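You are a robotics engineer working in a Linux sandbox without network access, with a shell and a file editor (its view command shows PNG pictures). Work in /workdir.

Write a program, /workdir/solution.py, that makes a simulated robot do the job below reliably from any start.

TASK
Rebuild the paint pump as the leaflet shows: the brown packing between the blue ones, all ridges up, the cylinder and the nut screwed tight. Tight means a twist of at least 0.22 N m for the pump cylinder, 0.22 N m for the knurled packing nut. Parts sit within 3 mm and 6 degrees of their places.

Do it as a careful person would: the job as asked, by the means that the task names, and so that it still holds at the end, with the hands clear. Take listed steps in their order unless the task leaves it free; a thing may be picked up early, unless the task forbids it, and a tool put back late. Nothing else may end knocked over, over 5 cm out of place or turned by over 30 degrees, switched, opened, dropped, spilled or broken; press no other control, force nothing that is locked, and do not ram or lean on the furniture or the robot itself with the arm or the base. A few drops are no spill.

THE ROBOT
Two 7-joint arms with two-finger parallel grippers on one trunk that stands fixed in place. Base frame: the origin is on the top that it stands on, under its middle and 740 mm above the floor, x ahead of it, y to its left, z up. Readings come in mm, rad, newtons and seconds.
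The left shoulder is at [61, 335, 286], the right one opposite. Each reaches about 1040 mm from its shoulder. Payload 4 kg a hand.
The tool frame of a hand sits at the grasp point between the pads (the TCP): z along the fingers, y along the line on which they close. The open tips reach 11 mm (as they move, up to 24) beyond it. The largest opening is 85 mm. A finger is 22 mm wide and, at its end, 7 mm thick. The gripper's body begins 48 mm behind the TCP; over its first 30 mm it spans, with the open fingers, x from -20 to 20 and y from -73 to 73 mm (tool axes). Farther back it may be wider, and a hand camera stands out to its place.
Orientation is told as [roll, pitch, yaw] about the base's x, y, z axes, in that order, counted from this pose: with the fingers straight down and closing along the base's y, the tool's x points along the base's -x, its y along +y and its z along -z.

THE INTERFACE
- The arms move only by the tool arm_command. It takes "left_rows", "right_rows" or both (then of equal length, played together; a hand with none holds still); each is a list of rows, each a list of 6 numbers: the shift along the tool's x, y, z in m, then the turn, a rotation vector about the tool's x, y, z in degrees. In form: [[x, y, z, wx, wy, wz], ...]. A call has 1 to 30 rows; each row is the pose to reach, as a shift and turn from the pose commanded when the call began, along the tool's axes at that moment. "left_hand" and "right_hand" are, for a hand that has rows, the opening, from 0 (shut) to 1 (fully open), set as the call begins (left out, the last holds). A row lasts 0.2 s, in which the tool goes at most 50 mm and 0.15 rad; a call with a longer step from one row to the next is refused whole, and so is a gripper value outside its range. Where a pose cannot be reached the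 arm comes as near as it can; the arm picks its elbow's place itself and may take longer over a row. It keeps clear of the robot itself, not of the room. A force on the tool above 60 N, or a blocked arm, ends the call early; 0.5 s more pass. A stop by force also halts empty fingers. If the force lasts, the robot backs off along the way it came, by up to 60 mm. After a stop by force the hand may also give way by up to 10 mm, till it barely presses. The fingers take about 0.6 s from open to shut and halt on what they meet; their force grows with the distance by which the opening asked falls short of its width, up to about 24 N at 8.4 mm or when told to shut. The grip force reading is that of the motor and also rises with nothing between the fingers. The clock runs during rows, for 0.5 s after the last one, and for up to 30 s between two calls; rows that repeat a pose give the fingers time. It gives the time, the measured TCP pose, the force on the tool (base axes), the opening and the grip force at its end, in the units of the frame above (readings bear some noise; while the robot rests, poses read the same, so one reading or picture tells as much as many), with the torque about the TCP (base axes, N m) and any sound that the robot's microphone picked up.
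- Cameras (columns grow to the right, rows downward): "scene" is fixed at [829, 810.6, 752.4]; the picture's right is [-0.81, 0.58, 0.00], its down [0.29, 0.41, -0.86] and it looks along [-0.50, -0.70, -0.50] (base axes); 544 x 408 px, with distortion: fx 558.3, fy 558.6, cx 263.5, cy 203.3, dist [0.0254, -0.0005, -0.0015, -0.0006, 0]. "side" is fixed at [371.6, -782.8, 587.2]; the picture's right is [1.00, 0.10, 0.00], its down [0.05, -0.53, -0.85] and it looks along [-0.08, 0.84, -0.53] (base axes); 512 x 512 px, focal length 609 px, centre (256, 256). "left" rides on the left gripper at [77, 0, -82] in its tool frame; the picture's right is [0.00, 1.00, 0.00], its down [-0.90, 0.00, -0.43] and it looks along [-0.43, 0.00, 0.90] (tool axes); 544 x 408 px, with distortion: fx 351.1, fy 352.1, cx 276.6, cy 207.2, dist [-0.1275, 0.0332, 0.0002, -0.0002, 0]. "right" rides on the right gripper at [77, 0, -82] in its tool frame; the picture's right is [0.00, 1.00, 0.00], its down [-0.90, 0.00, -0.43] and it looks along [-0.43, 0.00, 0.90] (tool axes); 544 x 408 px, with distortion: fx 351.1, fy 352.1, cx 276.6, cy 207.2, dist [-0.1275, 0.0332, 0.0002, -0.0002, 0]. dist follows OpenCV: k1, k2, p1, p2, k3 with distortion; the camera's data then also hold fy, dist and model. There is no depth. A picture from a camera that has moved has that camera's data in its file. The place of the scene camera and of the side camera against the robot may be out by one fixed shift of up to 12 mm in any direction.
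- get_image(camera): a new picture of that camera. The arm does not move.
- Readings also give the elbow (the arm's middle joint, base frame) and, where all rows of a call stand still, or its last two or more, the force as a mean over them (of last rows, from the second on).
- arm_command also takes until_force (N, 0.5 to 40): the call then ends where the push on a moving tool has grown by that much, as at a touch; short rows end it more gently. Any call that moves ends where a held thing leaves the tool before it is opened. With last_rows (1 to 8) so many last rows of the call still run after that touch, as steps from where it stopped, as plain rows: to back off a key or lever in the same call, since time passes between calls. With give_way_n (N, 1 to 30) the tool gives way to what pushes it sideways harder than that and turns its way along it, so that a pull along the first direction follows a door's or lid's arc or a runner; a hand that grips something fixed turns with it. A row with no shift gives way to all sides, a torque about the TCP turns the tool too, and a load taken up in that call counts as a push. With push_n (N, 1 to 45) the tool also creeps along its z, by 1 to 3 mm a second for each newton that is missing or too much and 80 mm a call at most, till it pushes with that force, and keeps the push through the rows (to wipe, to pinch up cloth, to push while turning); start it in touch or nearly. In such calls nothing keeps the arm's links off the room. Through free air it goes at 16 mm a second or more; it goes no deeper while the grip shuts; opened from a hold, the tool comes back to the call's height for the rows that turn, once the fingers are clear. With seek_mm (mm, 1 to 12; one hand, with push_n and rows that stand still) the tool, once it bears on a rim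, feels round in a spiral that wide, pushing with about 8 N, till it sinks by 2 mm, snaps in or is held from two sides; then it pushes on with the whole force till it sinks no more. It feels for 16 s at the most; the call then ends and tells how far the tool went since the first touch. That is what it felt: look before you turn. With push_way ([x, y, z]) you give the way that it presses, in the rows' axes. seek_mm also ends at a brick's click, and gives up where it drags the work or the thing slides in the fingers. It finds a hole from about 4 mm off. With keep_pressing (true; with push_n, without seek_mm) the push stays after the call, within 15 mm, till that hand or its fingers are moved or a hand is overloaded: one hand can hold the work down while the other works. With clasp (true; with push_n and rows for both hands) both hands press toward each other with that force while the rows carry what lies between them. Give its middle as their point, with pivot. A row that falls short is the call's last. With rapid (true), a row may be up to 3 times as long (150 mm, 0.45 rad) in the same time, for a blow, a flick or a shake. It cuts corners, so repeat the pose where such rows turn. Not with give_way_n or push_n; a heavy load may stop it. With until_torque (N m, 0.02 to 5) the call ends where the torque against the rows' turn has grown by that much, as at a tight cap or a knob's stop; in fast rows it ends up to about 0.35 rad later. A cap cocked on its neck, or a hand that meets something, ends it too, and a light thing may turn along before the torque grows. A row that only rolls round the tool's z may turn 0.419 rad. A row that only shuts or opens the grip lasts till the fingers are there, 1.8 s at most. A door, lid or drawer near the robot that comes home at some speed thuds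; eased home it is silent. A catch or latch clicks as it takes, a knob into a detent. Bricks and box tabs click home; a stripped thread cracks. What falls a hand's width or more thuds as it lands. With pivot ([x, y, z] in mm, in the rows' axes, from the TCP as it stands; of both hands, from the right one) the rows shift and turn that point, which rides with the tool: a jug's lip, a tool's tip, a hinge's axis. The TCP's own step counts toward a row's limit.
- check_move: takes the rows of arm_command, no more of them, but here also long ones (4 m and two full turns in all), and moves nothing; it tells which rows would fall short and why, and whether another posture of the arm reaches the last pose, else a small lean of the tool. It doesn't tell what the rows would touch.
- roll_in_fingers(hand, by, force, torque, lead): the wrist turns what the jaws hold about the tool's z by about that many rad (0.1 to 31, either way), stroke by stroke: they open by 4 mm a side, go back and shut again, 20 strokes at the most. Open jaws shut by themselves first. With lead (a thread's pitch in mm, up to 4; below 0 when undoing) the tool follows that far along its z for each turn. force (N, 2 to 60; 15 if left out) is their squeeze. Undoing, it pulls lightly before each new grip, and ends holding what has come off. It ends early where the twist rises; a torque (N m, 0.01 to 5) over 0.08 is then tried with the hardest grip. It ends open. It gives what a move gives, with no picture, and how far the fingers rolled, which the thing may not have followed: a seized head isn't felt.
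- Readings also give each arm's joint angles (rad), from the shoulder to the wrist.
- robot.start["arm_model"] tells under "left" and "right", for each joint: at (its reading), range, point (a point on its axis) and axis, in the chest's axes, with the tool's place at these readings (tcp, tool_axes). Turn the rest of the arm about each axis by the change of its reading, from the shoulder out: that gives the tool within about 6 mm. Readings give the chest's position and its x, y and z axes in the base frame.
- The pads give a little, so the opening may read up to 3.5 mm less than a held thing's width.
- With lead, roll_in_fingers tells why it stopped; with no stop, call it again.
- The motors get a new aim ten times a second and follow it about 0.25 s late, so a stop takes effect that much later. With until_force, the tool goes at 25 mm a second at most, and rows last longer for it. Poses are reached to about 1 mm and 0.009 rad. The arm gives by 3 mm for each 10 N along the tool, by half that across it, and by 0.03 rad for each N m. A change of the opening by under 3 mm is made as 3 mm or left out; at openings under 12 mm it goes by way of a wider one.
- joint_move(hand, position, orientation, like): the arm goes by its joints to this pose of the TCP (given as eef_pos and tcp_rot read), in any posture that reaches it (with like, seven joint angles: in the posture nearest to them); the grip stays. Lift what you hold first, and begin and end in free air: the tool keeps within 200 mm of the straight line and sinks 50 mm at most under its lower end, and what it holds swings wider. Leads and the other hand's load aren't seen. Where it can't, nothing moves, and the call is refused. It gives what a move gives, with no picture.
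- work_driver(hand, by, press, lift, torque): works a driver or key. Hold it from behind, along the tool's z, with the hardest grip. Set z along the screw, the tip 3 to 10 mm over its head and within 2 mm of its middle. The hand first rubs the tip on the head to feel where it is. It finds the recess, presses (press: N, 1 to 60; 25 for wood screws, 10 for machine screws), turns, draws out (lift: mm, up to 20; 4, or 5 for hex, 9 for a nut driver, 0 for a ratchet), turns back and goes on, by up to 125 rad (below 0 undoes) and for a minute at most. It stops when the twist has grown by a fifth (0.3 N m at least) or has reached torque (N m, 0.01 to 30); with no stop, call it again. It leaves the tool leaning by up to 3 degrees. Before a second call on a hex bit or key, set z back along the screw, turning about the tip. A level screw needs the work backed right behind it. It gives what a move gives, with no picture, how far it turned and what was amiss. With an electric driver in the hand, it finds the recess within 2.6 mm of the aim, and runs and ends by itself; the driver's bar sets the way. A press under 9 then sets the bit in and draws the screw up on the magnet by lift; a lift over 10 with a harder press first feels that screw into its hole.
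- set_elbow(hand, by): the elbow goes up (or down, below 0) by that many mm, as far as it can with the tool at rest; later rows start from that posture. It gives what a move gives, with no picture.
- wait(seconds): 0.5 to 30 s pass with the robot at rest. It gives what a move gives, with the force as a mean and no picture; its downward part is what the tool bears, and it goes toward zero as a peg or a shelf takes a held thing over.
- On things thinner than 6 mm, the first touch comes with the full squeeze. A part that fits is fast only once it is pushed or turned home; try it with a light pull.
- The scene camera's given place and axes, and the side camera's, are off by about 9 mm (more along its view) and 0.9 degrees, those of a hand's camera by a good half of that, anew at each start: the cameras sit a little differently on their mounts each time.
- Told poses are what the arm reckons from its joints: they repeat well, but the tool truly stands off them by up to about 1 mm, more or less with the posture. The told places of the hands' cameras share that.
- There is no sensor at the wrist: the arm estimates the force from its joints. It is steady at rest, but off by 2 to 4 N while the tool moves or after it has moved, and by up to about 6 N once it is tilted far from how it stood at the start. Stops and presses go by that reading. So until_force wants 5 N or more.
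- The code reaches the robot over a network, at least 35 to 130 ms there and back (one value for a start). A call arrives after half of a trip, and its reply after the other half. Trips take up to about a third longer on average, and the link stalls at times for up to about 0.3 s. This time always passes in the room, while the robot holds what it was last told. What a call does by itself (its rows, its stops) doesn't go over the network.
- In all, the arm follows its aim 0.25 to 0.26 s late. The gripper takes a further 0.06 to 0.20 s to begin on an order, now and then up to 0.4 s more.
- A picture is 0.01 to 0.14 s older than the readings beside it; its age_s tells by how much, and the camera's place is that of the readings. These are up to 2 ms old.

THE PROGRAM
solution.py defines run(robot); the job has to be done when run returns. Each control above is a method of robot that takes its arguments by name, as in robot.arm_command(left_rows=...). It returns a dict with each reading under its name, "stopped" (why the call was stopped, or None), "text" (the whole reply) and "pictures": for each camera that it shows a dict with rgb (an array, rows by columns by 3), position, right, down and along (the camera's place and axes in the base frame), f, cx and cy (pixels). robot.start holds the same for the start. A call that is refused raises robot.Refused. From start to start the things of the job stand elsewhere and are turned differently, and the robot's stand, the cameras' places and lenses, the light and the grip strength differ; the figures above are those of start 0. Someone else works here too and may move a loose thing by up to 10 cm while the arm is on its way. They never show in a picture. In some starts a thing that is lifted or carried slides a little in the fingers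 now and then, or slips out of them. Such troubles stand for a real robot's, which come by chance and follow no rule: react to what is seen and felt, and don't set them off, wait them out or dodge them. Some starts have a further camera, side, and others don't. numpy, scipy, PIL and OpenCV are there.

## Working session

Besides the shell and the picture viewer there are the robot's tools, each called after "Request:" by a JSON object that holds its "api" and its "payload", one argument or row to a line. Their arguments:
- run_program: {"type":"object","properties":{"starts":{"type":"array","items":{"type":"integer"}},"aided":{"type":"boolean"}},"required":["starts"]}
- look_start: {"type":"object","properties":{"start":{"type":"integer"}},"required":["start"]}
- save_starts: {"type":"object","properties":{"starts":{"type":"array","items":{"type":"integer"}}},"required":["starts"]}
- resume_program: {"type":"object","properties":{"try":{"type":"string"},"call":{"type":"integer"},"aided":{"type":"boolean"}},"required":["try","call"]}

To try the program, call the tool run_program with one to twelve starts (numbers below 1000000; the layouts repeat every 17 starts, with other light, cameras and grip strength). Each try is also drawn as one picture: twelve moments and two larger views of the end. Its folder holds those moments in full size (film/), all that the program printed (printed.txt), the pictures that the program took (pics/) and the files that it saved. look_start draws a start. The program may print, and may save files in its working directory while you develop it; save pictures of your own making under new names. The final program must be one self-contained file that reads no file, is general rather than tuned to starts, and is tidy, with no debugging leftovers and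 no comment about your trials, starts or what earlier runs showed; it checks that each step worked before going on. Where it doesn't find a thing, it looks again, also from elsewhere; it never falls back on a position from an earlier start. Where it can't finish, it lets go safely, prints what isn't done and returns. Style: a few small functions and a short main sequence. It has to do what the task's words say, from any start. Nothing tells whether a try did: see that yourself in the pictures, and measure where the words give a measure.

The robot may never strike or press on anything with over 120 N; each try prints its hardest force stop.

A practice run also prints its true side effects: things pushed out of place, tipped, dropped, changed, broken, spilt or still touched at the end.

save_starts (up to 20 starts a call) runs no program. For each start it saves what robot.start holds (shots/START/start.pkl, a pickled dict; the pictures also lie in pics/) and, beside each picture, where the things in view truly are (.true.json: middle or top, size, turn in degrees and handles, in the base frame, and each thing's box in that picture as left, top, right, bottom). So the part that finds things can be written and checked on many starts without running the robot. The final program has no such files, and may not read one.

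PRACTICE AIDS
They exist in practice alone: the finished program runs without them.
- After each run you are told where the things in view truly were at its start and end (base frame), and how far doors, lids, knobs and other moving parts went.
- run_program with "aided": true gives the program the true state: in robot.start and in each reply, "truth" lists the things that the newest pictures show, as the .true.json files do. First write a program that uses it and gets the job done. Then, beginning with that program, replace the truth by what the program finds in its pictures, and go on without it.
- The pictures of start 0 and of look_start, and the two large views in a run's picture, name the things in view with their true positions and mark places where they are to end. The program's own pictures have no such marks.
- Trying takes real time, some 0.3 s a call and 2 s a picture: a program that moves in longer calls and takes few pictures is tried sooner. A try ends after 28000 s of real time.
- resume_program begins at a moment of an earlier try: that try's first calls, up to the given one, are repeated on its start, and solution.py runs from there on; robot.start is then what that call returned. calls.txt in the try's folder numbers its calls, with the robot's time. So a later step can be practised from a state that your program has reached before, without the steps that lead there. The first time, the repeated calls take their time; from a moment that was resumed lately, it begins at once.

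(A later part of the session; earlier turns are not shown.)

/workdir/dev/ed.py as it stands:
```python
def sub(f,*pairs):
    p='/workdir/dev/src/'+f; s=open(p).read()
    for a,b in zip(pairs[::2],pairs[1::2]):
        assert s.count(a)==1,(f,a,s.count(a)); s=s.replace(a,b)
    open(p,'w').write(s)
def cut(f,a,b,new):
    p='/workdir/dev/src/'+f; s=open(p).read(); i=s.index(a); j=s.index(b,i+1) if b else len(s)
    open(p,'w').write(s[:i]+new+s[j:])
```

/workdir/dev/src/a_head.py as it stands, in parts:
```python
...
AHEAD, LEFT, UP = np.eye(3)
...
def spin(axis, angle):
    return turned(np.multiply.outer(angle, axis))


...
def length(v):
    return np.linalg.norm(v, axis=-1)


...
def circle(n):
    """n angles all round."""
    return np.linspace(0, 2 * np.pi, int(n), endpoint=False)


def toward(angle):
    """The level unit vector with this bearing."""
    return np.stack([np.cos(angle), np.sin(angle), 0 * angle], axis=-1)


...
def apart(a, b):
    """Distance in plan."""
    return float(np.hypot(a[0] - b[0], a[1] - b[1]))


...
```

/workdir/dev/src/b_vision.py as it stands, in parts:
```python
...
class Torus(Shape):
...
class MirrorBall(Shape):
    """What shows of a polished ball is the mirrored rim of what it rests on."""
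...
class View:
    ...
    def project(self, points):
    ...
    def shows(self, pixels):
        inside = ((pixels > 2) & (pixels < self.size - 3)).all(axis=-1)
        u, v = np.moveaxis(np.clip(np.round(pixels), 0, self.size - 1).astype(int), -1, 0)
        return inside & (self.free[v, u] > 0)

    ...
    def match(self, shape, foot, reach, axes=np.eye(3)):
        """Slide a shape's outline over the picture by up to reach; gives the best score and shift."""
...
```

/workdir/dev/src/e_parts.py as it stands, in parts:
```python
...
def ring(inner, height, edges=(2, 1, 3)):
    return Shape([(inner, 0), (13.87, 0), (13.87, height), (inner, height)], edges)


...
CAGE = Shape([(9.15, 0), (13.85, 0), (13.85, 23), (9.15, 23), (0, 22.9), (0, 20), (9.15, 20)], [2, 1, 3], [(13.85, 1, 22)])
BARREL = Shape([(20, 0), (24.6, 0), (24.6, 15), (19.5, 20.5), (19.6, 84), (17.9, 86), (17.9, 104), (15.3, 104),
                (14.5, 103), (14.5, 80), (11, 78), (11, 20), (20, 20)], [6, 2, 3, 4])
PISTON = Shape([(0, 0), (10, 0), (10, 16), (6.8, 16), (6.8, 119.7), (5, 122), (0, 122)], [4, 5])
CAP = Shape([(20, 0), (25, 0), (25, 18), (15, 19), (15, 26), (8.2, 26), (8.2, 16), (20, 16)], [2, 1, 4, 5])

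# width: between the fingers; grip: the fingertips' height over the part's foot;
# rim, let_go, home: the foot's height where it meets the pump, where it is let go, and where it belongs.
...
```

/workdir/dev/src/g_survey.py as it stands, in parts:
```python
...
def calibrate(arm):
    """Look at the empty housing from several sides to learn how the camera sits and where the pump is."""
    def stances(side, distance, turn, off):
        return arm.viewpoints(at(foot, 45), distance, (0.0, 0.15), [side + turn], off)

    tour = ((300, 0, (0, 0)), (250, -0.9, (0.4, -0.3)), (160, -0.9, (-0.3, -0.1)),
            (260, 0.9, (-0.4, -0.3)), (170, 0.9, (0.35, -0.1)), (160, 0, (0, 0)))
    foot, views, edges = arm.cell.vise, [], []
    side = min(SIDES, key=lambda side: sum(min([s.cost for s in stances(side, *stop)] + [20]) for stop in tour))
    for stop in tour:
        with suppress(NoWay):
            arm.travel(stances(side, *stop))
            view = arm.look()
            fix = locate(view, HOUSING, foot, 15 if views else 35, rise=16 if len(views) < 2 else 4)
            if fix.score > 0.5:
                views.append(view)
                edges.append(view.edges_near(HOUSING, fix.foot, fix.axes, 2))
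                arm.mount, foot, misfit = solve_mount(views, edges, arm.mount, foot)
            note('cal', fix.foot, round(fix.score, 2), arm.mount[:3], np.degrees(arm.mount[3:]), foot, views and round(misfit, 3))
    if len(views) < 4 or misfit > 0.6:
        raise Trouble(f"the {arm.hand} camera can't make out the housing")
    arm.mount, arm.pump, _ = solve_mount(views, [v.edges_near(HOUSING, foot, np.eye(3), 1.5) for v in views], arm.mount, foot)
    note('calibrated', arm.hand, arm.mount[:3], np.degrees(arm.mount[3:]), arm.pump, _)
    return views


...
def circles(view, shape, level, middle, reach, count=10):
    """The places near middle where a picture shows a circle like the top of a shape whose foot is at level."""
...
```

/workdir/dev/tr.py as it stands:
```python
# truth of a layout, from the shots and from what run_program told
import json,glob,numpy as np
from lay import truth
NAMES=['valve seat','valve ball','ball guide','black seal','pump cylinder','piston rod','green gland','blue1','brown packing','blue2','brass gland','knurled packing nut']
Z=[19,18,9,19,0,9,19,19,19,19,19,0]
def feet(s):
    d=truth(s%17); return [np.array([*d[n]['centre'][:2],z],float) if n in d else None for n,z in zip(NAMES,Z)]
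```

```bash
cd /workdir && ls runs; for r in 014 015 016 017; do echo == $r; cut -c1-150 runs/${r}_*/printed.txt | grep -v picture | head -22; done
```

```text
002_start4
003_start4
004_start4
005_start4
006_start4
007_start0
008_start0
009_start0
010_start0
011_start0
012_start0
013_start0
014_start0
015_start0
016_start0
017_start0
018_start0
019_start0
020_start0
021_start0
022_start0
023_start0
023_start1
023_start10
023_start2
023_start6
023_start8
024_start0
024_start10
024_start3
024_start5
== 014
    1  227.7 arm_c l [115.6, -69.7, 200.5] [0.002, -0.002, -1.169] w 58.5 0.0 F [0.2, 1.0, 0.6] T [0.04, 0.2, 0.04]
like [ 1.06  0.37 -0.5   1.81  0.21  1.01 -2.64]
   21  242.2 joint l [116.1, -69.3, 199.9] [0.0, -0.003, -2.145] w 58.5 0.0 F [1.0, 2.1, 0.5] T [-0.17, 0.25, 0.29]
seen [115.61 -69.28  46.55] [-0. -0.] 0.73
   25  243.7 arm_c l [115.9, -69.4, 134.4] [-0.002, -0.003, -2.145] w 48.5 0.2 F [0.6, 0.0, 0.3] T [0.09, 0.27, 0.15]
   28  245.4 arm_c l [115.8, -69.2, 135.4] [0.0, -0.003, -2.145] w 38.4 23.9 F [1.0, -0.6, 0.4] T [0.16, 0.32, 0.02]
   35  249.1 arm_c l [115.6, -69.7, 134.9] [-0.002, -0.002, 2.042] w 38.4 23.2 F [-0.3, -0.4, -0.1] T [0.18, 0.04, 0.05]
   37  250.1 arm_c l [115.7, -69.7, 134.9] [-0.002, -0.002, 2.044] w 48.5 0.1 F [0.1, 0.1, 0.2] T [0.14, 0.09, 0.13]
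[ 0.712  0.764 -1.154  1.88   0.81   1.065 -1.107]
   41  252.2 arm_c l [115.1, -69.5, 134.6] [0.002, 0.002, -2.14] w 48.5 0.0 F [0.3, 0.7, 0.2] T [-0.11, 0.1, 0.07]
   42  253.2 arm_c l [115.6, -69.2, 134.5] [0.002, 0.003, -2.143] w 48.5 0.0 F [0.4, 0.6, 0.7] T [-0.11, 0.13, 0.1]
seen [115.82 -69.06  45.83] [-0.  0.] 0.6
   45  254.5 arm_c l [115.6, -69.3, 134.5] [0.002, 0.003, -2.143] w 38.4 24.3 F [0.5, 0.5, 0.2] T [-0.03, 0.14, 0.15]
   51  257.6 arm_c l [115.5, -69.5, 134.1] [0.002, 0.003, 2.044] w 38.4 24.3 F [-0.6, 0.1, -0.7] T [-0.17, 0.3, 0.34]
   54  259.3 arm_c l [115.5, -69.5, 135.0] [0.002, 0.003, 2.044] w 47.9 0.2 F [-0.1, -0.5, -0.4] T [0.14, 0.16, 0.19]
[ 0.883  0.581 -0.794  1.894  0.531  0.887 -0.843]
   57  261.4 arm_c l [115.6, -70.1, 135.6] [0.002, 0.0, -2.138] w 47.9 0.2 F [-0.4, -0.2, 0.2] T [0.02, 0.09, 0.08]
   58  262.4 arm_c l [115.8, -69.9, 135.4] [0.0, 0.002, -2.141] w 47.9 0.0 F [0.1, -0.4, 0.1] T [0.11, 0.15, 0.15]
seen [115.64 -69.33  45.2 ] [-0.  0.] 0.59
   63  264.3 arm_c l [115.4, -69.7, 135.5] [-0.004, 0.002, -2.142] w 38.4 23.9 F [-0.4, 0.0, 3.1] T [0.2, 0.14, 0.3]
   69  266.6 arm_c l [115.5, -69.6, 134.5] [-0.002, 0.003, 2.041] w 37.6 23.8 F [-2.3, -0.2, 0.0] T [0.05, 0.03, 0.13]
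   70  267.6 arm_c l [115.6, -69.7, 134.6] [-0.002, 0.003, 2.041] w 48.5 0.0 F [-1.5, -0.4, -0.2] T [-0.16, -0.04, 0.17]
== 015
    1  307.8 arm_c l [116.3, -69.2, 200.9] [0.005, 0.001, -2.143] w 48.5 0.2 F [0.3, 0.5, -0.2] T [0.03, 0.22, 0.12] q [1.77, 0.35, 0.45, 1.82, -0.17,
like [ 1.06  0.37 -0.5   1.81  0.21  1.01 -1.64]
    5  310.9 joint l [115.7, -69.5, 199.8] [-0.003, 0.002, -3.138] w 48.5 0.2 F [-0.2, 1.2, 0.4] T [-0.2, 0.14, 0.12] q [1.09, 0.39, -0.46, 1.8, 0.2, 
    7  312.3 arm_c l [115.7, -69.1, 130.0] [-0.003, 0.0, -3.138] w 48.5 0.0 F [0.0, -0.2, 1.1] T [0.07, -0.05, 0.05] q [1.13, 0.49, -0.41, 1.9, 0.27, 
    9  313.5 arm_c l [115.7, -69.6, 130.3] [-0.002, 0.0, 3.136] w 38.4 24.0 F [0.6, 0.1, 0.0] T [-0.09, 0.05, 0.12] q [1.13, 0.49, -0.42, 1.9, 0.27, 0
   14  315.1 arm_c l [115.5, -69.4, 130.2] [-0.002, 0.0, 2.941] w 38.4 23.9 F [0.0, 1.9, 0.5] T [-0.13, 0.21, 0.27] q [1.1, 0.5, -0.47, 1.9, 0.3, 0.81
   19  316.7 arm_c l [115.5, -69.4, 130.1] [-0.002, 0.002, 2.742] w 38.4 23.9 F [1.3, 0.4, 0.5] T [0.24, 0.35, 0.09] q [1.06, 0.51, -0.52, 1.9, 0.34, 
   23  318.3 arm_c l [115.4, -69.4, 130.0] [-0.002, 0.002, 2.541] w 38.4 23.7 F [-0.7, 0.0, 0.9] T [0.07, 0.01, -0.02] q [1.03, 0.52, -0.57, 1.9, 0.38
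   27  319.9 arm_c l [115.4, -69.3, 130.0] [-0.002, 0.003, 2.346] w 38.4 23.7 F [0.4, 0.2, 1.4] T [0.02, -0.05, 0.23] q [0.98, 0.55, -0.64, 1.9, 0.44,
   33  321.5 arm_c l [115.5, -69.5, 129.9] [-0.002, -0.003, 2.145] w 38.4 23.5 F [0.0, 0.9, 0.2] T [-0.15, 0.01, 0.25] q [0.95, 0.56, -0.7, 1.89, 0.47
   37  323.1 arm_c l [115.4, -69.5, 129.8] [-0.002, -0.003, 1.939] w 38.4 24.1 F [-0.6, -0.1, 0.6] T [0.32, -0.04, 0.06] q [0.92, 0.58, -0.75, 1.89, 0
   42  324.6 arm_c l [115.4, -69.5, 129.8] [-0.001, -0.003, 1.747] w 38.4 23.6 F [-1.4, -0.7, 1.0] T [0.07, -0.08, 0.35] q [0.89, 0.6, -0.8, 1.89, 0.5
   47  326.2 arm_c l [115.4, -69.5, 129.7] [-0.002, -0.002, 1.546] w 38.4 23.3 F [-0.7, 0.5, 0.3] T [-0.12, 0.05, 0.36] q [0.86, 0.62, -0.84, 1.89, 0.
   49  327.2 arm_c l [115.4, -69.6, 129.7] [-0.002, -0.002, 1.538] w 47.9 0.0 F [-0.3, 1.0, -0.3] T [-0.07, 0.06, 0.27] q [0.86, 0.62, -0.85, 1.89, 0.
   55  330.6 arm_c l [115.8, -69.1, 130.0] [0.0, -0.002, -3.142] w 47.9 0.1 F [0.8, -0.7, -0.2] T [0.08, 0.17, 0.25] q [1.13, 0.49, -0.41, 1.91, 0.26,
   60  332.3 arm_c l [115.8, -69.3, 129.9] [0.0, -0.003, -3.142] w 38.1 23.6 F [0.7, -0.8, -0.2] T [0.05, 0.19, 0.27] q [1.13, 0.49, -0.41, 1.9, 0.26,
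   65  333.9 arm_c l [115.7, -69.4, 129.8] [0.0, -0.002, 2.944] w 38.1 23.6 F [0.6, 2.3, 0.9] T [-0.23, 0.39, 0.32] q [1.08, 0.51, -0.48, 1.9, 0.31, 0
   70  335.5 arm_c l [115.7, -69.4, 129.8] [0.0, -0.002, 2.742] w 38.1 23.6 F [1.3, 0.3, -0.6] T [0.1, 0.46, 0.3] q [1.05, 0.52, -0.53, 1.9, 0.35, 0.8
   75  337.1 arm_c l [115.6, -69.4, 129.7] [0.0, -0.001, 2.543] w 38.1 23.8 F [0.5, -0.3, -0.2] T [0.13, 0.23, 0.35] q [1.02, 0.53, -0.58, 1.9, 0.39, 
   81  338.7 arm_c l [115.8, -69.7, 129.7] [0.0, 0.0, 2.349] w 38.4 23.6 F [-0.7, -0.1, 0.0] T [-0.17, 0.1, 0.34] q [0.99, 0.54, -0.63, 1.9, 0.42, 0.8
   85  340.3 arm_c l [115.7, -69.8, 129.8] [-0.002, 0.0, 2.145] w 38.8 24.0 F [0.5, 0.5, -0.1] T [-0.02, 0.28, 0.39] q [0.96, 0.56, -0.68, 1.9, 0.46, 
   90  341.9 arm_c l [115.4, -69.6, 130.0] [-0.003, 0.0, 1.941] w 38.1 23.3 F [0.2, 0.5, 0.3] T [0.0, 0.17, 0.13] q [0.92, 0.58, -0.75, 1.89, 0.52, 0.
== 016
    1  350.4 arm_c l [115.9, -69.6, 130.0] [0.0, -0.002, 3.14] w 48.5 0.1 F [-0.2, 0.0, 0.9] T [0.05, 0.06, 0.36] q [1.13, 0.49, -0.42, 1.91, 0.27, 0.
   21  363.0 roll_ l [116.5, -69.9, 130.0] [0.003, -0.003, 2.936] w 59.7 0.0 F [0.9, 1.1, 0.8] T [0.01, 0.24, 0.14] q [1.09, 0.5, -0.46, 1.9, 0.3, 0.8
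: [[1.0, 0.0, 0.0], [0.0, 1.0, 0.0], [0.0, 0.0, 1.0]]
fingers rolled: 0.017
strokes: 2
stopped: the twist at the wrist rose to the torque asked for
   23  364.2 arm_c l [115.4, -69.6, 130.1] [-0.002, -0.002, 3.14] w 48.5 0.0 F [0.1, 1.2, 0.3] T [-0.05, 0.33, 0.12] q [1.14, 0.49, -0.4, 1.9, 0.26, 0
   35  371.2 roll_ l [116.2, -68.8, 130.2] [0.0, 0.003, 2.14] w 58.8 0.1 F [-0.9, 0.8, 0.2] T [0.17, -0.05, 0.43] q [1.04, 0.52, -0.54, 1.91, 0.36, 0.
: [[1.0, 0.0, 0.0], [0.0, 1.0, 0.0], [0.0, 0.0, 1.0]]
fingers rolled: 0.995
strokes: 1
   38  373.6 arm_c l [115.6, -69.7, 130.2] [0.0, 0.0, 3.14] w 47.6 0.0 F [0.6, -0.1, -0.4] T [-0.05, 0.22, 0.04] q [1.24, 0.47, -0.26, 1.91, 0.17, 0.7
   39  375.0 arm_c l [115.4, -69.5, 200.7] [0.0, 0.0, 3.14] w 47.6 0.1 F [-1.2, 0.6, -0.7] T [-0.11, 0.12, 0.15] q [1.22, 0.36, -0.28, 1.8, 0.12, 1.0,
== 017
    1  376.6 arm_c l [115.3, -69.2, 229.3] [0.0, 0.0, 2.745] w 47.6 0.2 F [-0.9, 1.5, 1.2] T [-0.14, -0.05, 0.25] q [1.15, 0.33, -0.38, 1.75, 0.14, 1.
seen [115.44 -69.13  42.  ] [-0.  0.] 0.75
    4  378.2 arm_c l [52.4, -42.4, 193.2] [0.0, 0.002, 2.747] w 47.6 0.0 F [0.7, -0.2, -0.2] T [0.25, 0.3, 0.23] q [1.27, 0.32, -0.4, 1.91, 0.15, 0.94
seen [115.76 -69.19  42.  ] [ 0. -0.] 0.73
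    6  379.7 arm_c l [115.6, -69.6, 229.5] [0.0, 0.0, 2.747] w 47.6 0.2 F [-0.4, 1.6, -0.5] T [-0.11, 0.17, 0.12] q [1.15, 0.33, -0.38, 1.75, 0.14, 1.
    8  381.1 arm_c l [115.4, -69.7, 289.7] [0.0, 0.0, 2.747] w 47.6 0.0 F [-0.4, -0.6, -0.1] T [0.06, 0.08, 0.04] q [1.14, 0.27, -0.39, 1.62, 0.11, 1.
    9  382.9 arm_c l [218.6, -244.0, 288.2] [-0.002, 0.0, 2.747] w 25.7 0.0 F [-1.6, 0.6, 0.7] T [-0.06, -0.02, 0.2] q [1.18, 0.75, -0.3, 0.83, 0.21, 
   11  384.5 arm_c l [218.6, -243.8, 179.0] [-0.003, -0.002, 2.745] w 25.7 0.1 F [-0.7, 0.7, 1.7] T [-0.12, 0.11, 0.23] q [1.17, 0.81, -0.29, 1.09, 0.
seen [ 218.02 -244.34    9.  ] [-0.  0.] 0.59
   15  386.9 arm_c l [218.3, -243.4, 126.7] [-0.005, -0.002, 2.745] w 25.7 0.1 F [1.2, -0.2, 1.2] T [0.12, 0.4, 0.16] q [1.17, 0.86, -0.28, 1.17, 0.23
   17  387.9 arm_c l [218.4, -244.5, 127.8] [-0.003, -0.002, 2.745] w 25.7 0.0 F [0.6, 0.0, -0.7] T [0.02, 0.25, 0.18] q [1.17, 0.86, -0.28, 1.16, 0.2
   19  389.5 arm_c l [218.4, -244.6, 128.0] [-0.003, -0.002, 2.745] w 13.6 23.7 F [0.2, 0.4, 0.1] T [-0.06, 0.2, 0.17] q [1.17, 0.86, -0.28, 1.16, 0.2
[ -0.20906047   0.26466758 119.00039728]
   22  391.2 arm_c l [217.9, -244.2, 139.9] [-0.003, -0.002, 2.745] w 13.6 23.8 F [0.4, 0.5, -0.8] T [0.1, 0.09, 0.1] q [1.17, 0.84, -0.28, 1.14, 0.22
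   26  392.9 arm_c l [218.5, -244.1, 288.6] [-0.005, -0.002, 2.745] w 13.6 23.6 F [-0.2, 0.3, -1.6] T [-0.15, 0.27, 0.11] q [1.18, 0.76, -0.31, 0.82, 
in hand [ -1.66  -0.87 119.02] [ 0.2 -0.7] 0.54
   29  394.9 arm_c l [115.2, -69.7, 289.5] [-0.003, -0.002, 2.745] w 13.6 23.8 F [0.4, 0.0, -1.6] T [0.13, 0.09, 0.09] q [1.14, 0.28, -0.38, 1.61, 0.1
   31  396.0 arm_c l [116.9, -70.8, 267.6] [-0.003, -0.002, 2.745] w 13.6 23.9 F [-0.2, 0.1, -0.2] T [-0.06, 0.23, 0.08] q [1.14, 0.3, -0.38, 1.66, 0.
   37  398.5 arm_c l [116.8, -71.5, 238.3] [-0.005, -0.002, 2.745] w 13.6 23.8 F [1.2, 0.8, -2.0] T [-0.1, 0.35, 0.21] q [1.15, 0.33, -0.37, 1.72, 0.1
   45  402.1 arm_c l [116.6, -71.6, 191.5] [-0.003, -0.002, 2.745] w 13.6 23.6 F [-0.1, -0.1, 0.3] T [0.16, 0.19, 0.23] q [1.16, 0.39, -0.36, 1.8, 0.1
   49  403.6 arm_c l [116.6, -71.5, 191.5] [-0.003, -0.002, 2.745] w 24.0 0.0 F [-0.5, -1.0, 0.5] T [0.17, 0.08, 0.12] q [1.16, 0.39, -0.36, 1.81, 0.1
   51  405.1 arm_c l [115.4, -69.1, 260.4] [-0.003, 0.0, 2.745] w 24.0 0.0 F [-1.2, -0.8, -0.2] T [0.08, -0.18, 0.24] q [1.14, 0.3, -0.38, 1.68, 0.12,
```

```bash
cd /workdir && for r in 012 013; do echo == $r; cut -c1-140 runs/${r}_*/printed.txt | grep -v picture | tail -14; done; echo; cut -c1-140 runs/011_*/printed.txt | grep -v picture | tail -12; cat runs/013_*/solution.py 2>/dev/null | tail -20; ls runs/013_start0 | head
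```

```text
== 012
   18  166.1 arm_c l [115.7, -69.7, 91.3] [0.0, -0.002, 2.733] w 46.4 23.5 F [-0.1, 2.1, -0.6] T [-0.17, 0.02, 0.32]
   24  169.4 arm_c l [116.0, -70.0, 59.5] [0.0, -0.002, 2.733] w 46.4 23.3 F [0.4, 1.4, 1.8] T [-0.12, 0.16, 0.24] stopped in row 13 (left h
   27  171.1 arm_c l [116.0, -70.0, 59.5] [0.0, -0.002, 2.733] w 54.4 0.1 F [0.1, 1.4, 1.4] T [-0.13, 0.12, 0.23]
   30  172.6 arm_c l [115.6, -69.7, 130.1] [0.0, -0.002, 2.733] w 54.4 0.0 F [0.5, 0.6, 1.5] T [0.07, 0.19, 0.21]
   33  174.3 arm_c l [115.8, -69.4, 230.6] [0.002, -0.002, 2.733] w 54.4 0.0 F [0.0, 0.2, 0.7] T [-0.05, 0.11, 0.08]
like [ 1.23  0.61 -0.85  1.51  0.47  1.24 -1.85]
   37  177.0 joint l [-20.7, -144.9, 219.6] [0.002, 0.002, 2.842] w 54.4 0.0 F [-0.8, 0.3, 0.1] T [0.08, 0.12, 0.22]
seen [ -19.64 -144.76   -0.  ] [ 0. -0.] 0.74
   40  178.6 arm_c l [-19.7, -144.2, 150.0] [0.002, 0.0, 2.842] w 51.2 0.2 F [-0.2, 0.6, 0.4] T [-0.02, 0.05, 0.11]
seen [ -20.19 -144.41   -0.  ] [0. 0.] 0.66
   43  180.6 arm_c l [-20.2, -144.3, 89.9] [0.002, 0.0, 2.842] w 51.2 0.1 F [-0.1, 0.2, 1.5] T [0.18, 0.18, 0.21]
   47  182.7 arm_c l [-20.0, -144.3, 90.1] [0.0, 0.002, 2.842] w 38.8 23.9 F [0.8, 0.8, 0.9] T [-0.07, 0.3, 0.11]
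   51  184.4 arm_c l [-20.2, -144.2, 200.4] [0.0, 0.0, 2.842] w 38.8 23.8 F [-0.5, 1.0, -6.9] T [-0.11, 0.04, 0.3]
[ 1.264  0.632 -0.785  1.529  0.471  1.178 -1.838]
== 013
seen [113.21 -68.32   0.  ] [-0. -0.] 0.53
   14  189.6 arm_c l [113.5, -68.0, 170.1] [0.002, -0.003, 2.742] w 38.8 23.6 F [-0.3, 0.4, -6.5] T [-0.02, 0.09, 0.19]
   18  191.4 arm_c l [113.7, -68.1, 148.1] [0.002, -0.003, 2.742] w 38.8 23.9 F [0.1, 0.3, -5.1] T [-0.19, 0.06, 0.03]
   19  192.4 arm_c l [113.6, -68.1, 148.0] [0.002, -0.003, 2.742] w 38.8 23.9 F [0.2, 0.3, -4.8] T [-0.19, 0.07, 0.02]
   22  193.4 arm_c l [112.8, -68.8, 148.2] [0.002, -0.003, 2.742] w 38.8 24.1 F [-0.3, 0.8, -5.3] T [-0.23, -0.02, -0.01]
   24  194.4 arm_c l [113.8, -69.4, 147.1] [0.002, -0.003, 2.742] w 38.8 23.8 F [-0.1, 1.0, -5.6] T [-0.11, -0.02, -0.05]
   26  195.4 arm_c l [113.5, -67.8, 148.6] [0.002, -0.003, 2.742] w 38.8 23.9 F [0.0, 1.1, -6.7] T [-0.08, 0.15, 0.16]
   28  196.4 arm_c l [113.0, -68.5, 147.3] [0.002, -0.003, 2.742] w 38.8 24.1 F [-0.8, 2.8, -6.1] T [-0.35, -0.11, -0.02]
   34  198.1 arm_c l [113.2, -68.6, 144.1] [0.0, -0.003, 2.742] w 38.8 24.1 F [-1.6, 2.4, -4.1] T [-0.23, -0.07, 0.24] stopped in row 5 (lef
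   39  199.3 wait l [113.2, -68.8, 144.3] [0.002, -0.003, 2.742] w 38.8 24.3 F [-1.4, 2.5, -4.4] T [-0.28, -0.04, 0.22]
   57  208.2 roll_ l [113.6, -70.3, 142.9] [-0.002, -0.001, -0.26] w 58.8 0.0 F [0.1, 1.6, -1.0] T [-0.05, 0.18, 0.11] fingers rolled: 3.002
[ 0.742  0.696 -1.077  1.876  0.724  1.021  1.269]
   91  226.5 roll_ l [115.0, -69.2, 142.0] [0.002, -0.002, -1.17] w 58.5 0.0 F [0.8, 0.6, -0.2] T [-0.13, 0.33, 0.07] fingers rolled: 3.002 
[ 0.684  0.791 -1.225  1.878  0.843  1.112  2.068]

   81  142.4 arm_c l [117.4, -70.5, 100.7] [0.0, -0.002, 2.733] w 26.9 23.7 F [0.7, 1.0, -0.6] T [-0.05, 0.19, 0.31]
   87  144.6 arm_c l [117.0, -70.8, 90.0] [0.0, -0.002, 2.733] w 26.9 23.9 F [0.0, -0.1, 1.4] T [0.17, 0.11, 0.17] stopped in row 7 (left ha
   91  146.3 arm_c l [117.1, -70.8, 90.0] [0.0, -0.002, 2.733] w 36.4 0.0 F [0.4, -0.3, 1.3] T [0.19, 0.12, 0.18]
   94  147.5 arm_c l [115.6, -69.6, 130.3] [0.0, -0.002, 2.733] w 36.4 0.1 F [1.3, 1.1, 0.9] T [-0.1, 0.47, 0.04]
   97  149.2 arm_c l [235.9, -155.3, 130.6] [0.0, -0.003, 2.733] w 58.0 0.1 F [1.0, 2.2, -0.6] T [-0.2, 0.21, 0.14]
   99  150.6 arm_c l [235.4, -155.3, 66.0] [0.0, -0.002, 2.733] w 58.0 0.0 F [0.8, 0.4, 1.1] T [0.06, 0.26, 0.27]
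seen [ 235.71 -155.91   19.  ] [ 0. -0.] 0.96
  103  152.4 arm_c l [236.1, -155.6, 40.0] [0.0, -0.002, 2.733] w 58.0 0.0 F [0.7, 0.4, 2.2] T [-0.15, 0.34, 0.29]
  107  154.1 arm_c l [236.1, -155.5, 40.5] [0.0, -0.002, 2.733] w 49.1 0.1 F [-0.3, 0.6, 0.7] T [-0.14, 0.2, 0.23]
  111  155.6 arm_c l [236.1, -155.5, 40.5] [0.0, -0.002, 2.733] w 46.4 0.1 F [-0.3, 0.4, 0.8] T [-0.12, 0.2, 0.23]
  117  157.2 arm_c l [236.3, -155.4, 40.5] [0.0, -0.002, 2.733] w 46.4 16.8 F [-0.4, 0.6, 1.1] T [-0.12, 0.17, 0.23]
  122  158.8 arm_c l [236.3, -155.4, 40.5] [0.0, -0.002, 2.733] w 46.4 17.4 F [-0.4, 0.5, 1.1] T [-0.13, 0.18, 0.23]
    L.move(L.aim[0]+[0,0,12],step=4)
    L.move(at(P,up))
    return loc
CYL=Shape([(20,0),(24.6,0),(24.6,15),(19,20),(19,90),(17.8,91),(17.8,104),(14.3,104),(14.3,80),(11,80),(11,20),(20,20)],[1,2,6,7],[(19,25,85)])
NUT=Shape([(20,0),(25,0),(25,18),(15,19),(15,26),(8.2,26),(8.2,16),(20,16)],[1,2,4,5])
def run(robot):
    c=Cell(robot); L,R=c.arms['left'],c.arms['right']
    L.mount=np.r_[2.91,-1.04,6.44,np.radians([-.1,-.21,-.23])]
    ax=hand_axes(-.4); H=np.array([115.7,-69.6,0]); loc=np.array([0,0,90.])
    L.aim=L.tcp,hand_axes(-.3)
    L.move(at(L.tcp,230))
    jm(L,at(H,230),ax,-.2)
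    loc=inhand(L,CYL,loc,0,0.02)
    H=see(L,HOUSING,H,rise=0)
    L.move(at(H,80)-ax@loc)
    L.settle(at(H,58)-ax@loc,step=5); L.look()
    L.move(at(H,36)-ax@loc,step=2.,until_force=8); L.look()
    c.call('wait',seconds=.5)
    for k in range(2):
        r=c.call('roll_in_fingers',hand='left',by=3.0,force=25,lead=2); L.look(); print(L.joints)
calls.txt
film
film.png
p001_left_.pkl
p002_left_.pkl
p003_left_.pkl
p004_left_.pkl
p005_left_.pkl
p006_left_.pkl
pics
```

```bash
cd /workdir && python3 - <<'E'
import sys; sys.path.insert(0,'dev')
from ed import *
cut('e_parts.py','# width: between',None,'''# width: between the fingers; grip: the fingertips' height over the part's foot; tint: log red/green and green/blue;
# then the foot's height where it is laid out, first meets the pump, is past all that could catch it,
# is let go, and belongs.
Part = namedtuple("Part", "name shape width grip tint laid rim past let_go home")
STEEL, COBALT, GOLD = (0.06, 0.12), (-0.35, -0.42), (0.27, 1.0)
SEAT = Part("valve seat", ring(5.3, 5.7, (2, 1)), 27.5, 2.5, STEEL, 19, 54, 52.8, 50, 38)
BALL = Part("valve ball", MirrorBall(8), 16, 4.5, STEEL, 18, 54, 53, 51, 41)
GUIDE = Part("ball guide", CAGE, 27.5, 14, (0.5, 0.9), 9, 57, 48, 44, 44)
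SEAL = Part("black seal", Torus(23.6, 4), 47, 0, STEEL, 19, 67, 43, 39, 38)
CYLINDER = Part("pump cylinder", BARREL, 39, 68, STEEL, 0, 67, 52.5, 47, 42)
ROD = Part("piston rod", PISTON, 13.6, 95, STEEL, 9, 146, 77, 72, 72)
GREEN = Part("green gland", ring(7.4, 4), 27.5, -2, (-0.5, 0.58), 19, 194, 185, 153, 124.5)
BLUE = Part("lower blue packing", ring(7.4, 3.6), 27.5, -2, COBALT, 19, 194, 185, 153, 129)
BROWN = Part("brown packing", ring(7.4, 3.6), 27.5, -2, (0.44, 0.52), 19, 194, 185, 153, 133.5)
TOP_BLUE = Part("upper blue packing", ring(7.4, 3.6), 27.5, -2, COBALT, 19, 194, 185, 153, 138)
BRASS = Part("brass gland", ring(7.4, 7), 27.5, -1, GOLD, 19, 194, 185, 153, 142.5)
NUT = Part("packing nut", CAP, 50, 7, GOLD, 0, 194, 147, 140, 137)
PARTS = [SEAT, BALL, GUIDE, SEAL, CYLINDER, ROD, GREEN, BLUE, BROWN, TOP_BLUE, BRASS, NUT]

# The pegs and sockets of the two boards.
BOARDS = [{SEAT: (70, 0), BALL: (0, 0), GUIDE: (-70, 0), SEAL: (45, 68), ROD: (-45, 70)},
          {GREEN: (65, 0), BLUE: (-65, 70), BROWN: (0, 0), TOP_BLUE: (0, 70), BRASS: (65, 70)}]
''')
sub('g_survey.py','''    tour = ((300, 0, (0, 0)), (250, -0.9, (0.4, -0.3)), (160, -0.9, (-0.3, -0.1)),
            (260, 0.9, (-0.4, -0.3)), (170, 0.9, (0.35, -0.1)), (160, 0, (0, 0)))''',
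'''    tour = ((300, 0, (0, 0)), (260, -0.9, (0.4, -0.3)), (185, -0.9, (-0.3, -0.1)),
            (260, 0.9, (-0.4, -0.3)), (185, 0.9, (0.35, -0.1)), (180, 0, (0, 0)))''')
E
cat >> dev/src/g_survey.py <<'E'


def likeness(view, part, foot):
    """How well the colour round a part's top agrees with its own, from 0 to 1. Glare pales it."""
    radius, height = part.shape.edges[0]
    colours = np.log(view.colours(foot + height * UP + (radius - 2.5) * toward(circle(32))))
    tints, tint = -np.diff(colours[~np.isnan(colours[:, 0])]), np.array(part.tint)
    nearest = np.clip(tints @ tint / (tint @ tint), 0.25 if part.tint == GOLD else 0.6, 1.5)[:, None] * tint
    return float(np.exp(-(length(tints - nearest) / 0.2) ** 2).sum() / max(len(tints), 12))


def sightings(views, part, level, middle, reach):
    """The places near middle where the views may show a part, as rows of x, y, z and score, the best first."""
    found = [np.zeros(4)]
    for foot in (foot for view in views for foot in circles(view, part.shape, level, middle, reach)):
        if all(apart(foot, other) > 2 for other in found):
            scores = [view.match(part.shape, foot, 2)[0] * (0.3 + 0.7 * min(1.3 * likeness(view, part, foot), 1))
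                      for view in views if view.shows(view.project(foot))]
            found.append(np.r_[foot, np.mean(sorted(scores + [0.3, 0])[-2:])])
    return np.array(sorted(found, key=lambda row: -row[3]))


def match_board(board, seen):
    """Lay a board's pattern over the sightings of its parts; gives the score and each part's foot."""
    best = 0, {}
    for anchor in board:
        for x, y, _, _ in seen[anchor][:3]:
            turns = spin(UP, circle(720))
            feet = {part: [x, y, part.laid] + turns @ np.append(np.subtract(board[part], board[anchor]), 0) for part in board}
            score = sum((seen[part][:, 3] * np.exp(-(length(feet[part][:, None] - seen[part][:, :3]) / 5) ** 2)).max(axis=1)
                        for part in board)
            if score.max() > best[0]:
                best = score.max(), {part: feet[part][score.argmax()] for part in board}
    return best
E
cat > /tmp/t4.py <<'E'
import sys; sys.path.insert(0,'/tmp')
from t3 import *
for s in (0,3,5,10):
    vs=views(24,s); vs=vs[:5]+[vs[6]]; vise=np.array([293,-315,0.]) if s in(3,5) else np.array([115,-70,0.])
    t=time.time(); seen={p:sightings(vs,p,p.laid,vise,420) for p in PARTS}; print(s,round(time.time()-t,1)); F=dict(zip(PARTS,feet(s)))
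    for p in PARTS:
        d=np.array([apart(r,F[p]) for r in seen[p]]); ok=d<5
        print(f'   {p.name[-12:]:12s}',seen[p][ok][:1,3],'false',seen[p][~ok][:2].round(2).tolist())
    for b in BOARDS:
        sc,ft=match_board(b,seen); print('  board',round(sc,2),[round(apart(ft[p],F[p]),1) for p in b])
E
python3 /tmp/t4.py
```

```text
0 12.9
   valve seat   [0.74] false [[108.33, -83.87, 19.0, 0.68], [108.33, -81.47, 19.0, 0.68]]
   valve ball   [] false [[112.2, -72.8, 18.0, 0.89], [222.6, 44.8, 18.0, 0.86]]
   ball guide   [0.73] false [[-120.85, 164.55, 9.0, 0.48], [272.75, -256.65, 9.0, 0.44]]
   black seal   [0.79] false [[-14.2, -141.6, 19.0, 0.66], [-16.6, -139.2, 19.0, 0.65]]
   ump cylinder [0.71] false [[-15.7, -146.7, 0.0, 0.55], [135.5, -47.1, 0.0, 0.44]]
   piston rod   [0.47] false [[-2.2, -213.6, 9.0, 0.6], [140.6, -476.4, 9.0, 0.59]]
   green gland  [0.44] false [[233.13, 172.93, 19.0, 0.29], [234.33, 175.33, 19.0, 0.29]]
   blue packing [0.8] false [[229.53, 109.33, 19.0, 0.8], [234.33, 176.53, 19.0, 0.29]]
   rown packing [] false [[284.73, -293.87, 19.0, 0.56], [282.33, -293.87, 19.0, 0.54]]
   blue packing [0.8] false [[222.33, 44.53, 19.0, 0.8], [224.73, 43.33, 19.0, 0.79]]
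   brass gland  [0.84] false [[45.93, 111.73, 19.0, 0.7], [50.73, 108.13, 19.0, 0.68]]
   packing nut  [0.79] false [[231.6, -153.8, 0.0, 0.6], [234.0, -156.2, 0.0, 0.59]]
  board 2.52 [0.4, 0.3, 0.3, 0.3, 0.4]
  board 2.74 [0.6, 1.3, 0.6, 0.9, 0.1]
3 12.6
   valve seat   [0.87] false [[289.93, -301.27, 19.0, 0.68], [293.53, -300.07, 19.0, 0.67]]
   valve ball   [] false [[350.2, -467.8, 18.0, 0.93], [295.0, -309.4, 18.0, 0.92]]
   ball guide   [0.72] false [[360.75, -565.25, 9.0, 0.47], [376.35, -44.45, 9.0, 0.42]]
   black seal   [0.83] false [[288.6, -301.4, 19.0, 0.67], [293.4, -301.4, 19.0, 0.65]]
   ump cylinder [0.76] false [[313.5, -156.5, 0.0, 0.57], [307.5, -156.5, 0.0, 0.49]]
   piston rod   [] false [[295.8, -357.8, 9.0, 0.59], [292.2, -355.4, 9.0, 0.58]]
   green gland  [0.59] false [[351.13, -466.87, 19.0, 0.29], [453.13, -546.07, 19.0, 0.28]]
   blue packing [0.9] false [[402.73, -507.67, 19.0, 0.9], [352.33, -460.87, 19.0, 0.38]]
   rown packing [0.55] false [[31.93, -151.27, 19.0, 0.5], [35.53, -154.87, 19.0, 0.47]]
   blue packing [0.9] false [[351.13, -466.87, 19.0, 0.9], [352.33, -460.87, 19.0, 0.38]]
   brass gland  [0.86] false [[520.33, -345.67, 19.0, 0.75], [520.33, -343.27, 19.0, 0.74]]
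   packing nut  [0.81] false [[156.4, -162.4, 0.0, 0.54], [156.4, -164.8, 0.0, 0.54]]
  board 2.32 [0.7, 0.3, 0.5, 0.3, 0.4]
  board 3.7 [0.4, 0.8, 0.9, 1.3, 1.0]
5 12.4
   valve seat   [0.87] false [[285.13, -303.67, 19.0, 0.71], [295.93, -313.27, 19.0, 0.7]]
   valve ball   [] false [[339.4, -464.2, 18.0, 0.93], [343.0, -463.0, 18.0, 0.9]]
   ball guide   [0.72] false [[355.95, -556.85, 9.0, 0.5], [505.95, -117.65, 9.0, 0.46]]
   black seal   [0.94] false [[287.4, -301.4, 19.0, 0.7], [293.4, -309.8, 19.0, 0.66]]
   ump cylinder [0.75] false [[278.7, -312.5, 0.0, 0.46], [338.7, -190.1, 0.0, 0.46]]
   piston rod   [] false [[292.2, -161.0, 9.0, 0.56], [409.8, -497.0, 9.0, 0.55]]
   green gland  [0.51] false [[341.53, -463.27, 19.0, 0.29], [394.33, -500.47, 19.0, 0.29]]
   blue packing [0.91] false [[394.33, -500.47, 19.0, 0.91], [342.73, -457.27, 19.0, 0.4]]
   rown packing [0.49] false [[165.13, -51.67, 19.0, 0.46], [168.73, -55.27, 19.0, 0.46]]
   blue packing [0.91] false [[341.53, -463.27, 19.0, 0.91], [342.73, -457.27, 19.0, 0.4]]
   brass gland  [0.83] false [[444.73, -280.87, 19.0, 0.74], [442.33, -288.07, 19.0, 0.7]]
   packing nut  [0.83] false [[199.6, -146.8, 0.0, 0.55], [196.0, -146.8, 0.0, 0.55]]
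  board 2.46 [0.9, 0.7, 0.2, 0.8, 0.2]
  board 3.62 [1.7, 0.2, 1.2, 0.6, 1.4]
10 13.1
   valve seat   [0.71] false [[110.73, -83.87, 19.0, 0.69], [116.73, -86.27, 19.0, 0.59]]
   valve ball   [] false [[-47.4, -189.2, 18.0, 0.92], [112.2, -74.0, 18.0, 0.9]]
   ball guide   [0.72] false [[228.35, 126.15, 9.0, 0.65], [225.95, 120.15, 9.0, 0.55]]
   black seal   [0.76] false [[122.6, -68.4, 19.0, 0.69], [121.4, -66.0, 19.0, 0.68]]
   ump cylinder [0.76] false [[-9.7, -180.3, 0.0, 0.56], [131.9, -42.3, 0.0, 0.45]]
   piston rod   [0.46] false [[-40.6, -156.0, 9.0, 0.6], [-53.8, -196.8, 9.0, 0.58]]
   green gland  [0.7] false [[164.73, 57.73, 19.0, 0.29], [163.53, 123.73, 19.0, 0.28]]
   blue packing [0.9] false [[163.53, 123.73, 19.0, 0.85], [237.93, -225.47, 19.0, 0.28]]
   rown packing [0.67] false [[249.93, -355.07, 19.0, 0.5], [241.53, -280.67, 19.0, 0.48]]
   blue packing [0.85] false [[164.73, 57.73, 19.0, 0.9], [237.93, -225.47, 19.0, 0.28]]
   brass gland  [0.8] false [[83.13, 42.13, 19.0, 0.71], [81.93, 46.93, 19.0, 0.55]]
   packing nut  [0.84] false [[174.0, -265.4, 0.0, 0.55], [174.0, -261.8, 0.0, 0.54]]
  board 2.51 [1.9, 2.5, 2.3, 2.5, 2.9]
  board 3.68 [1.1, 2.2, 1.1, 1.8, 1.8]
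```

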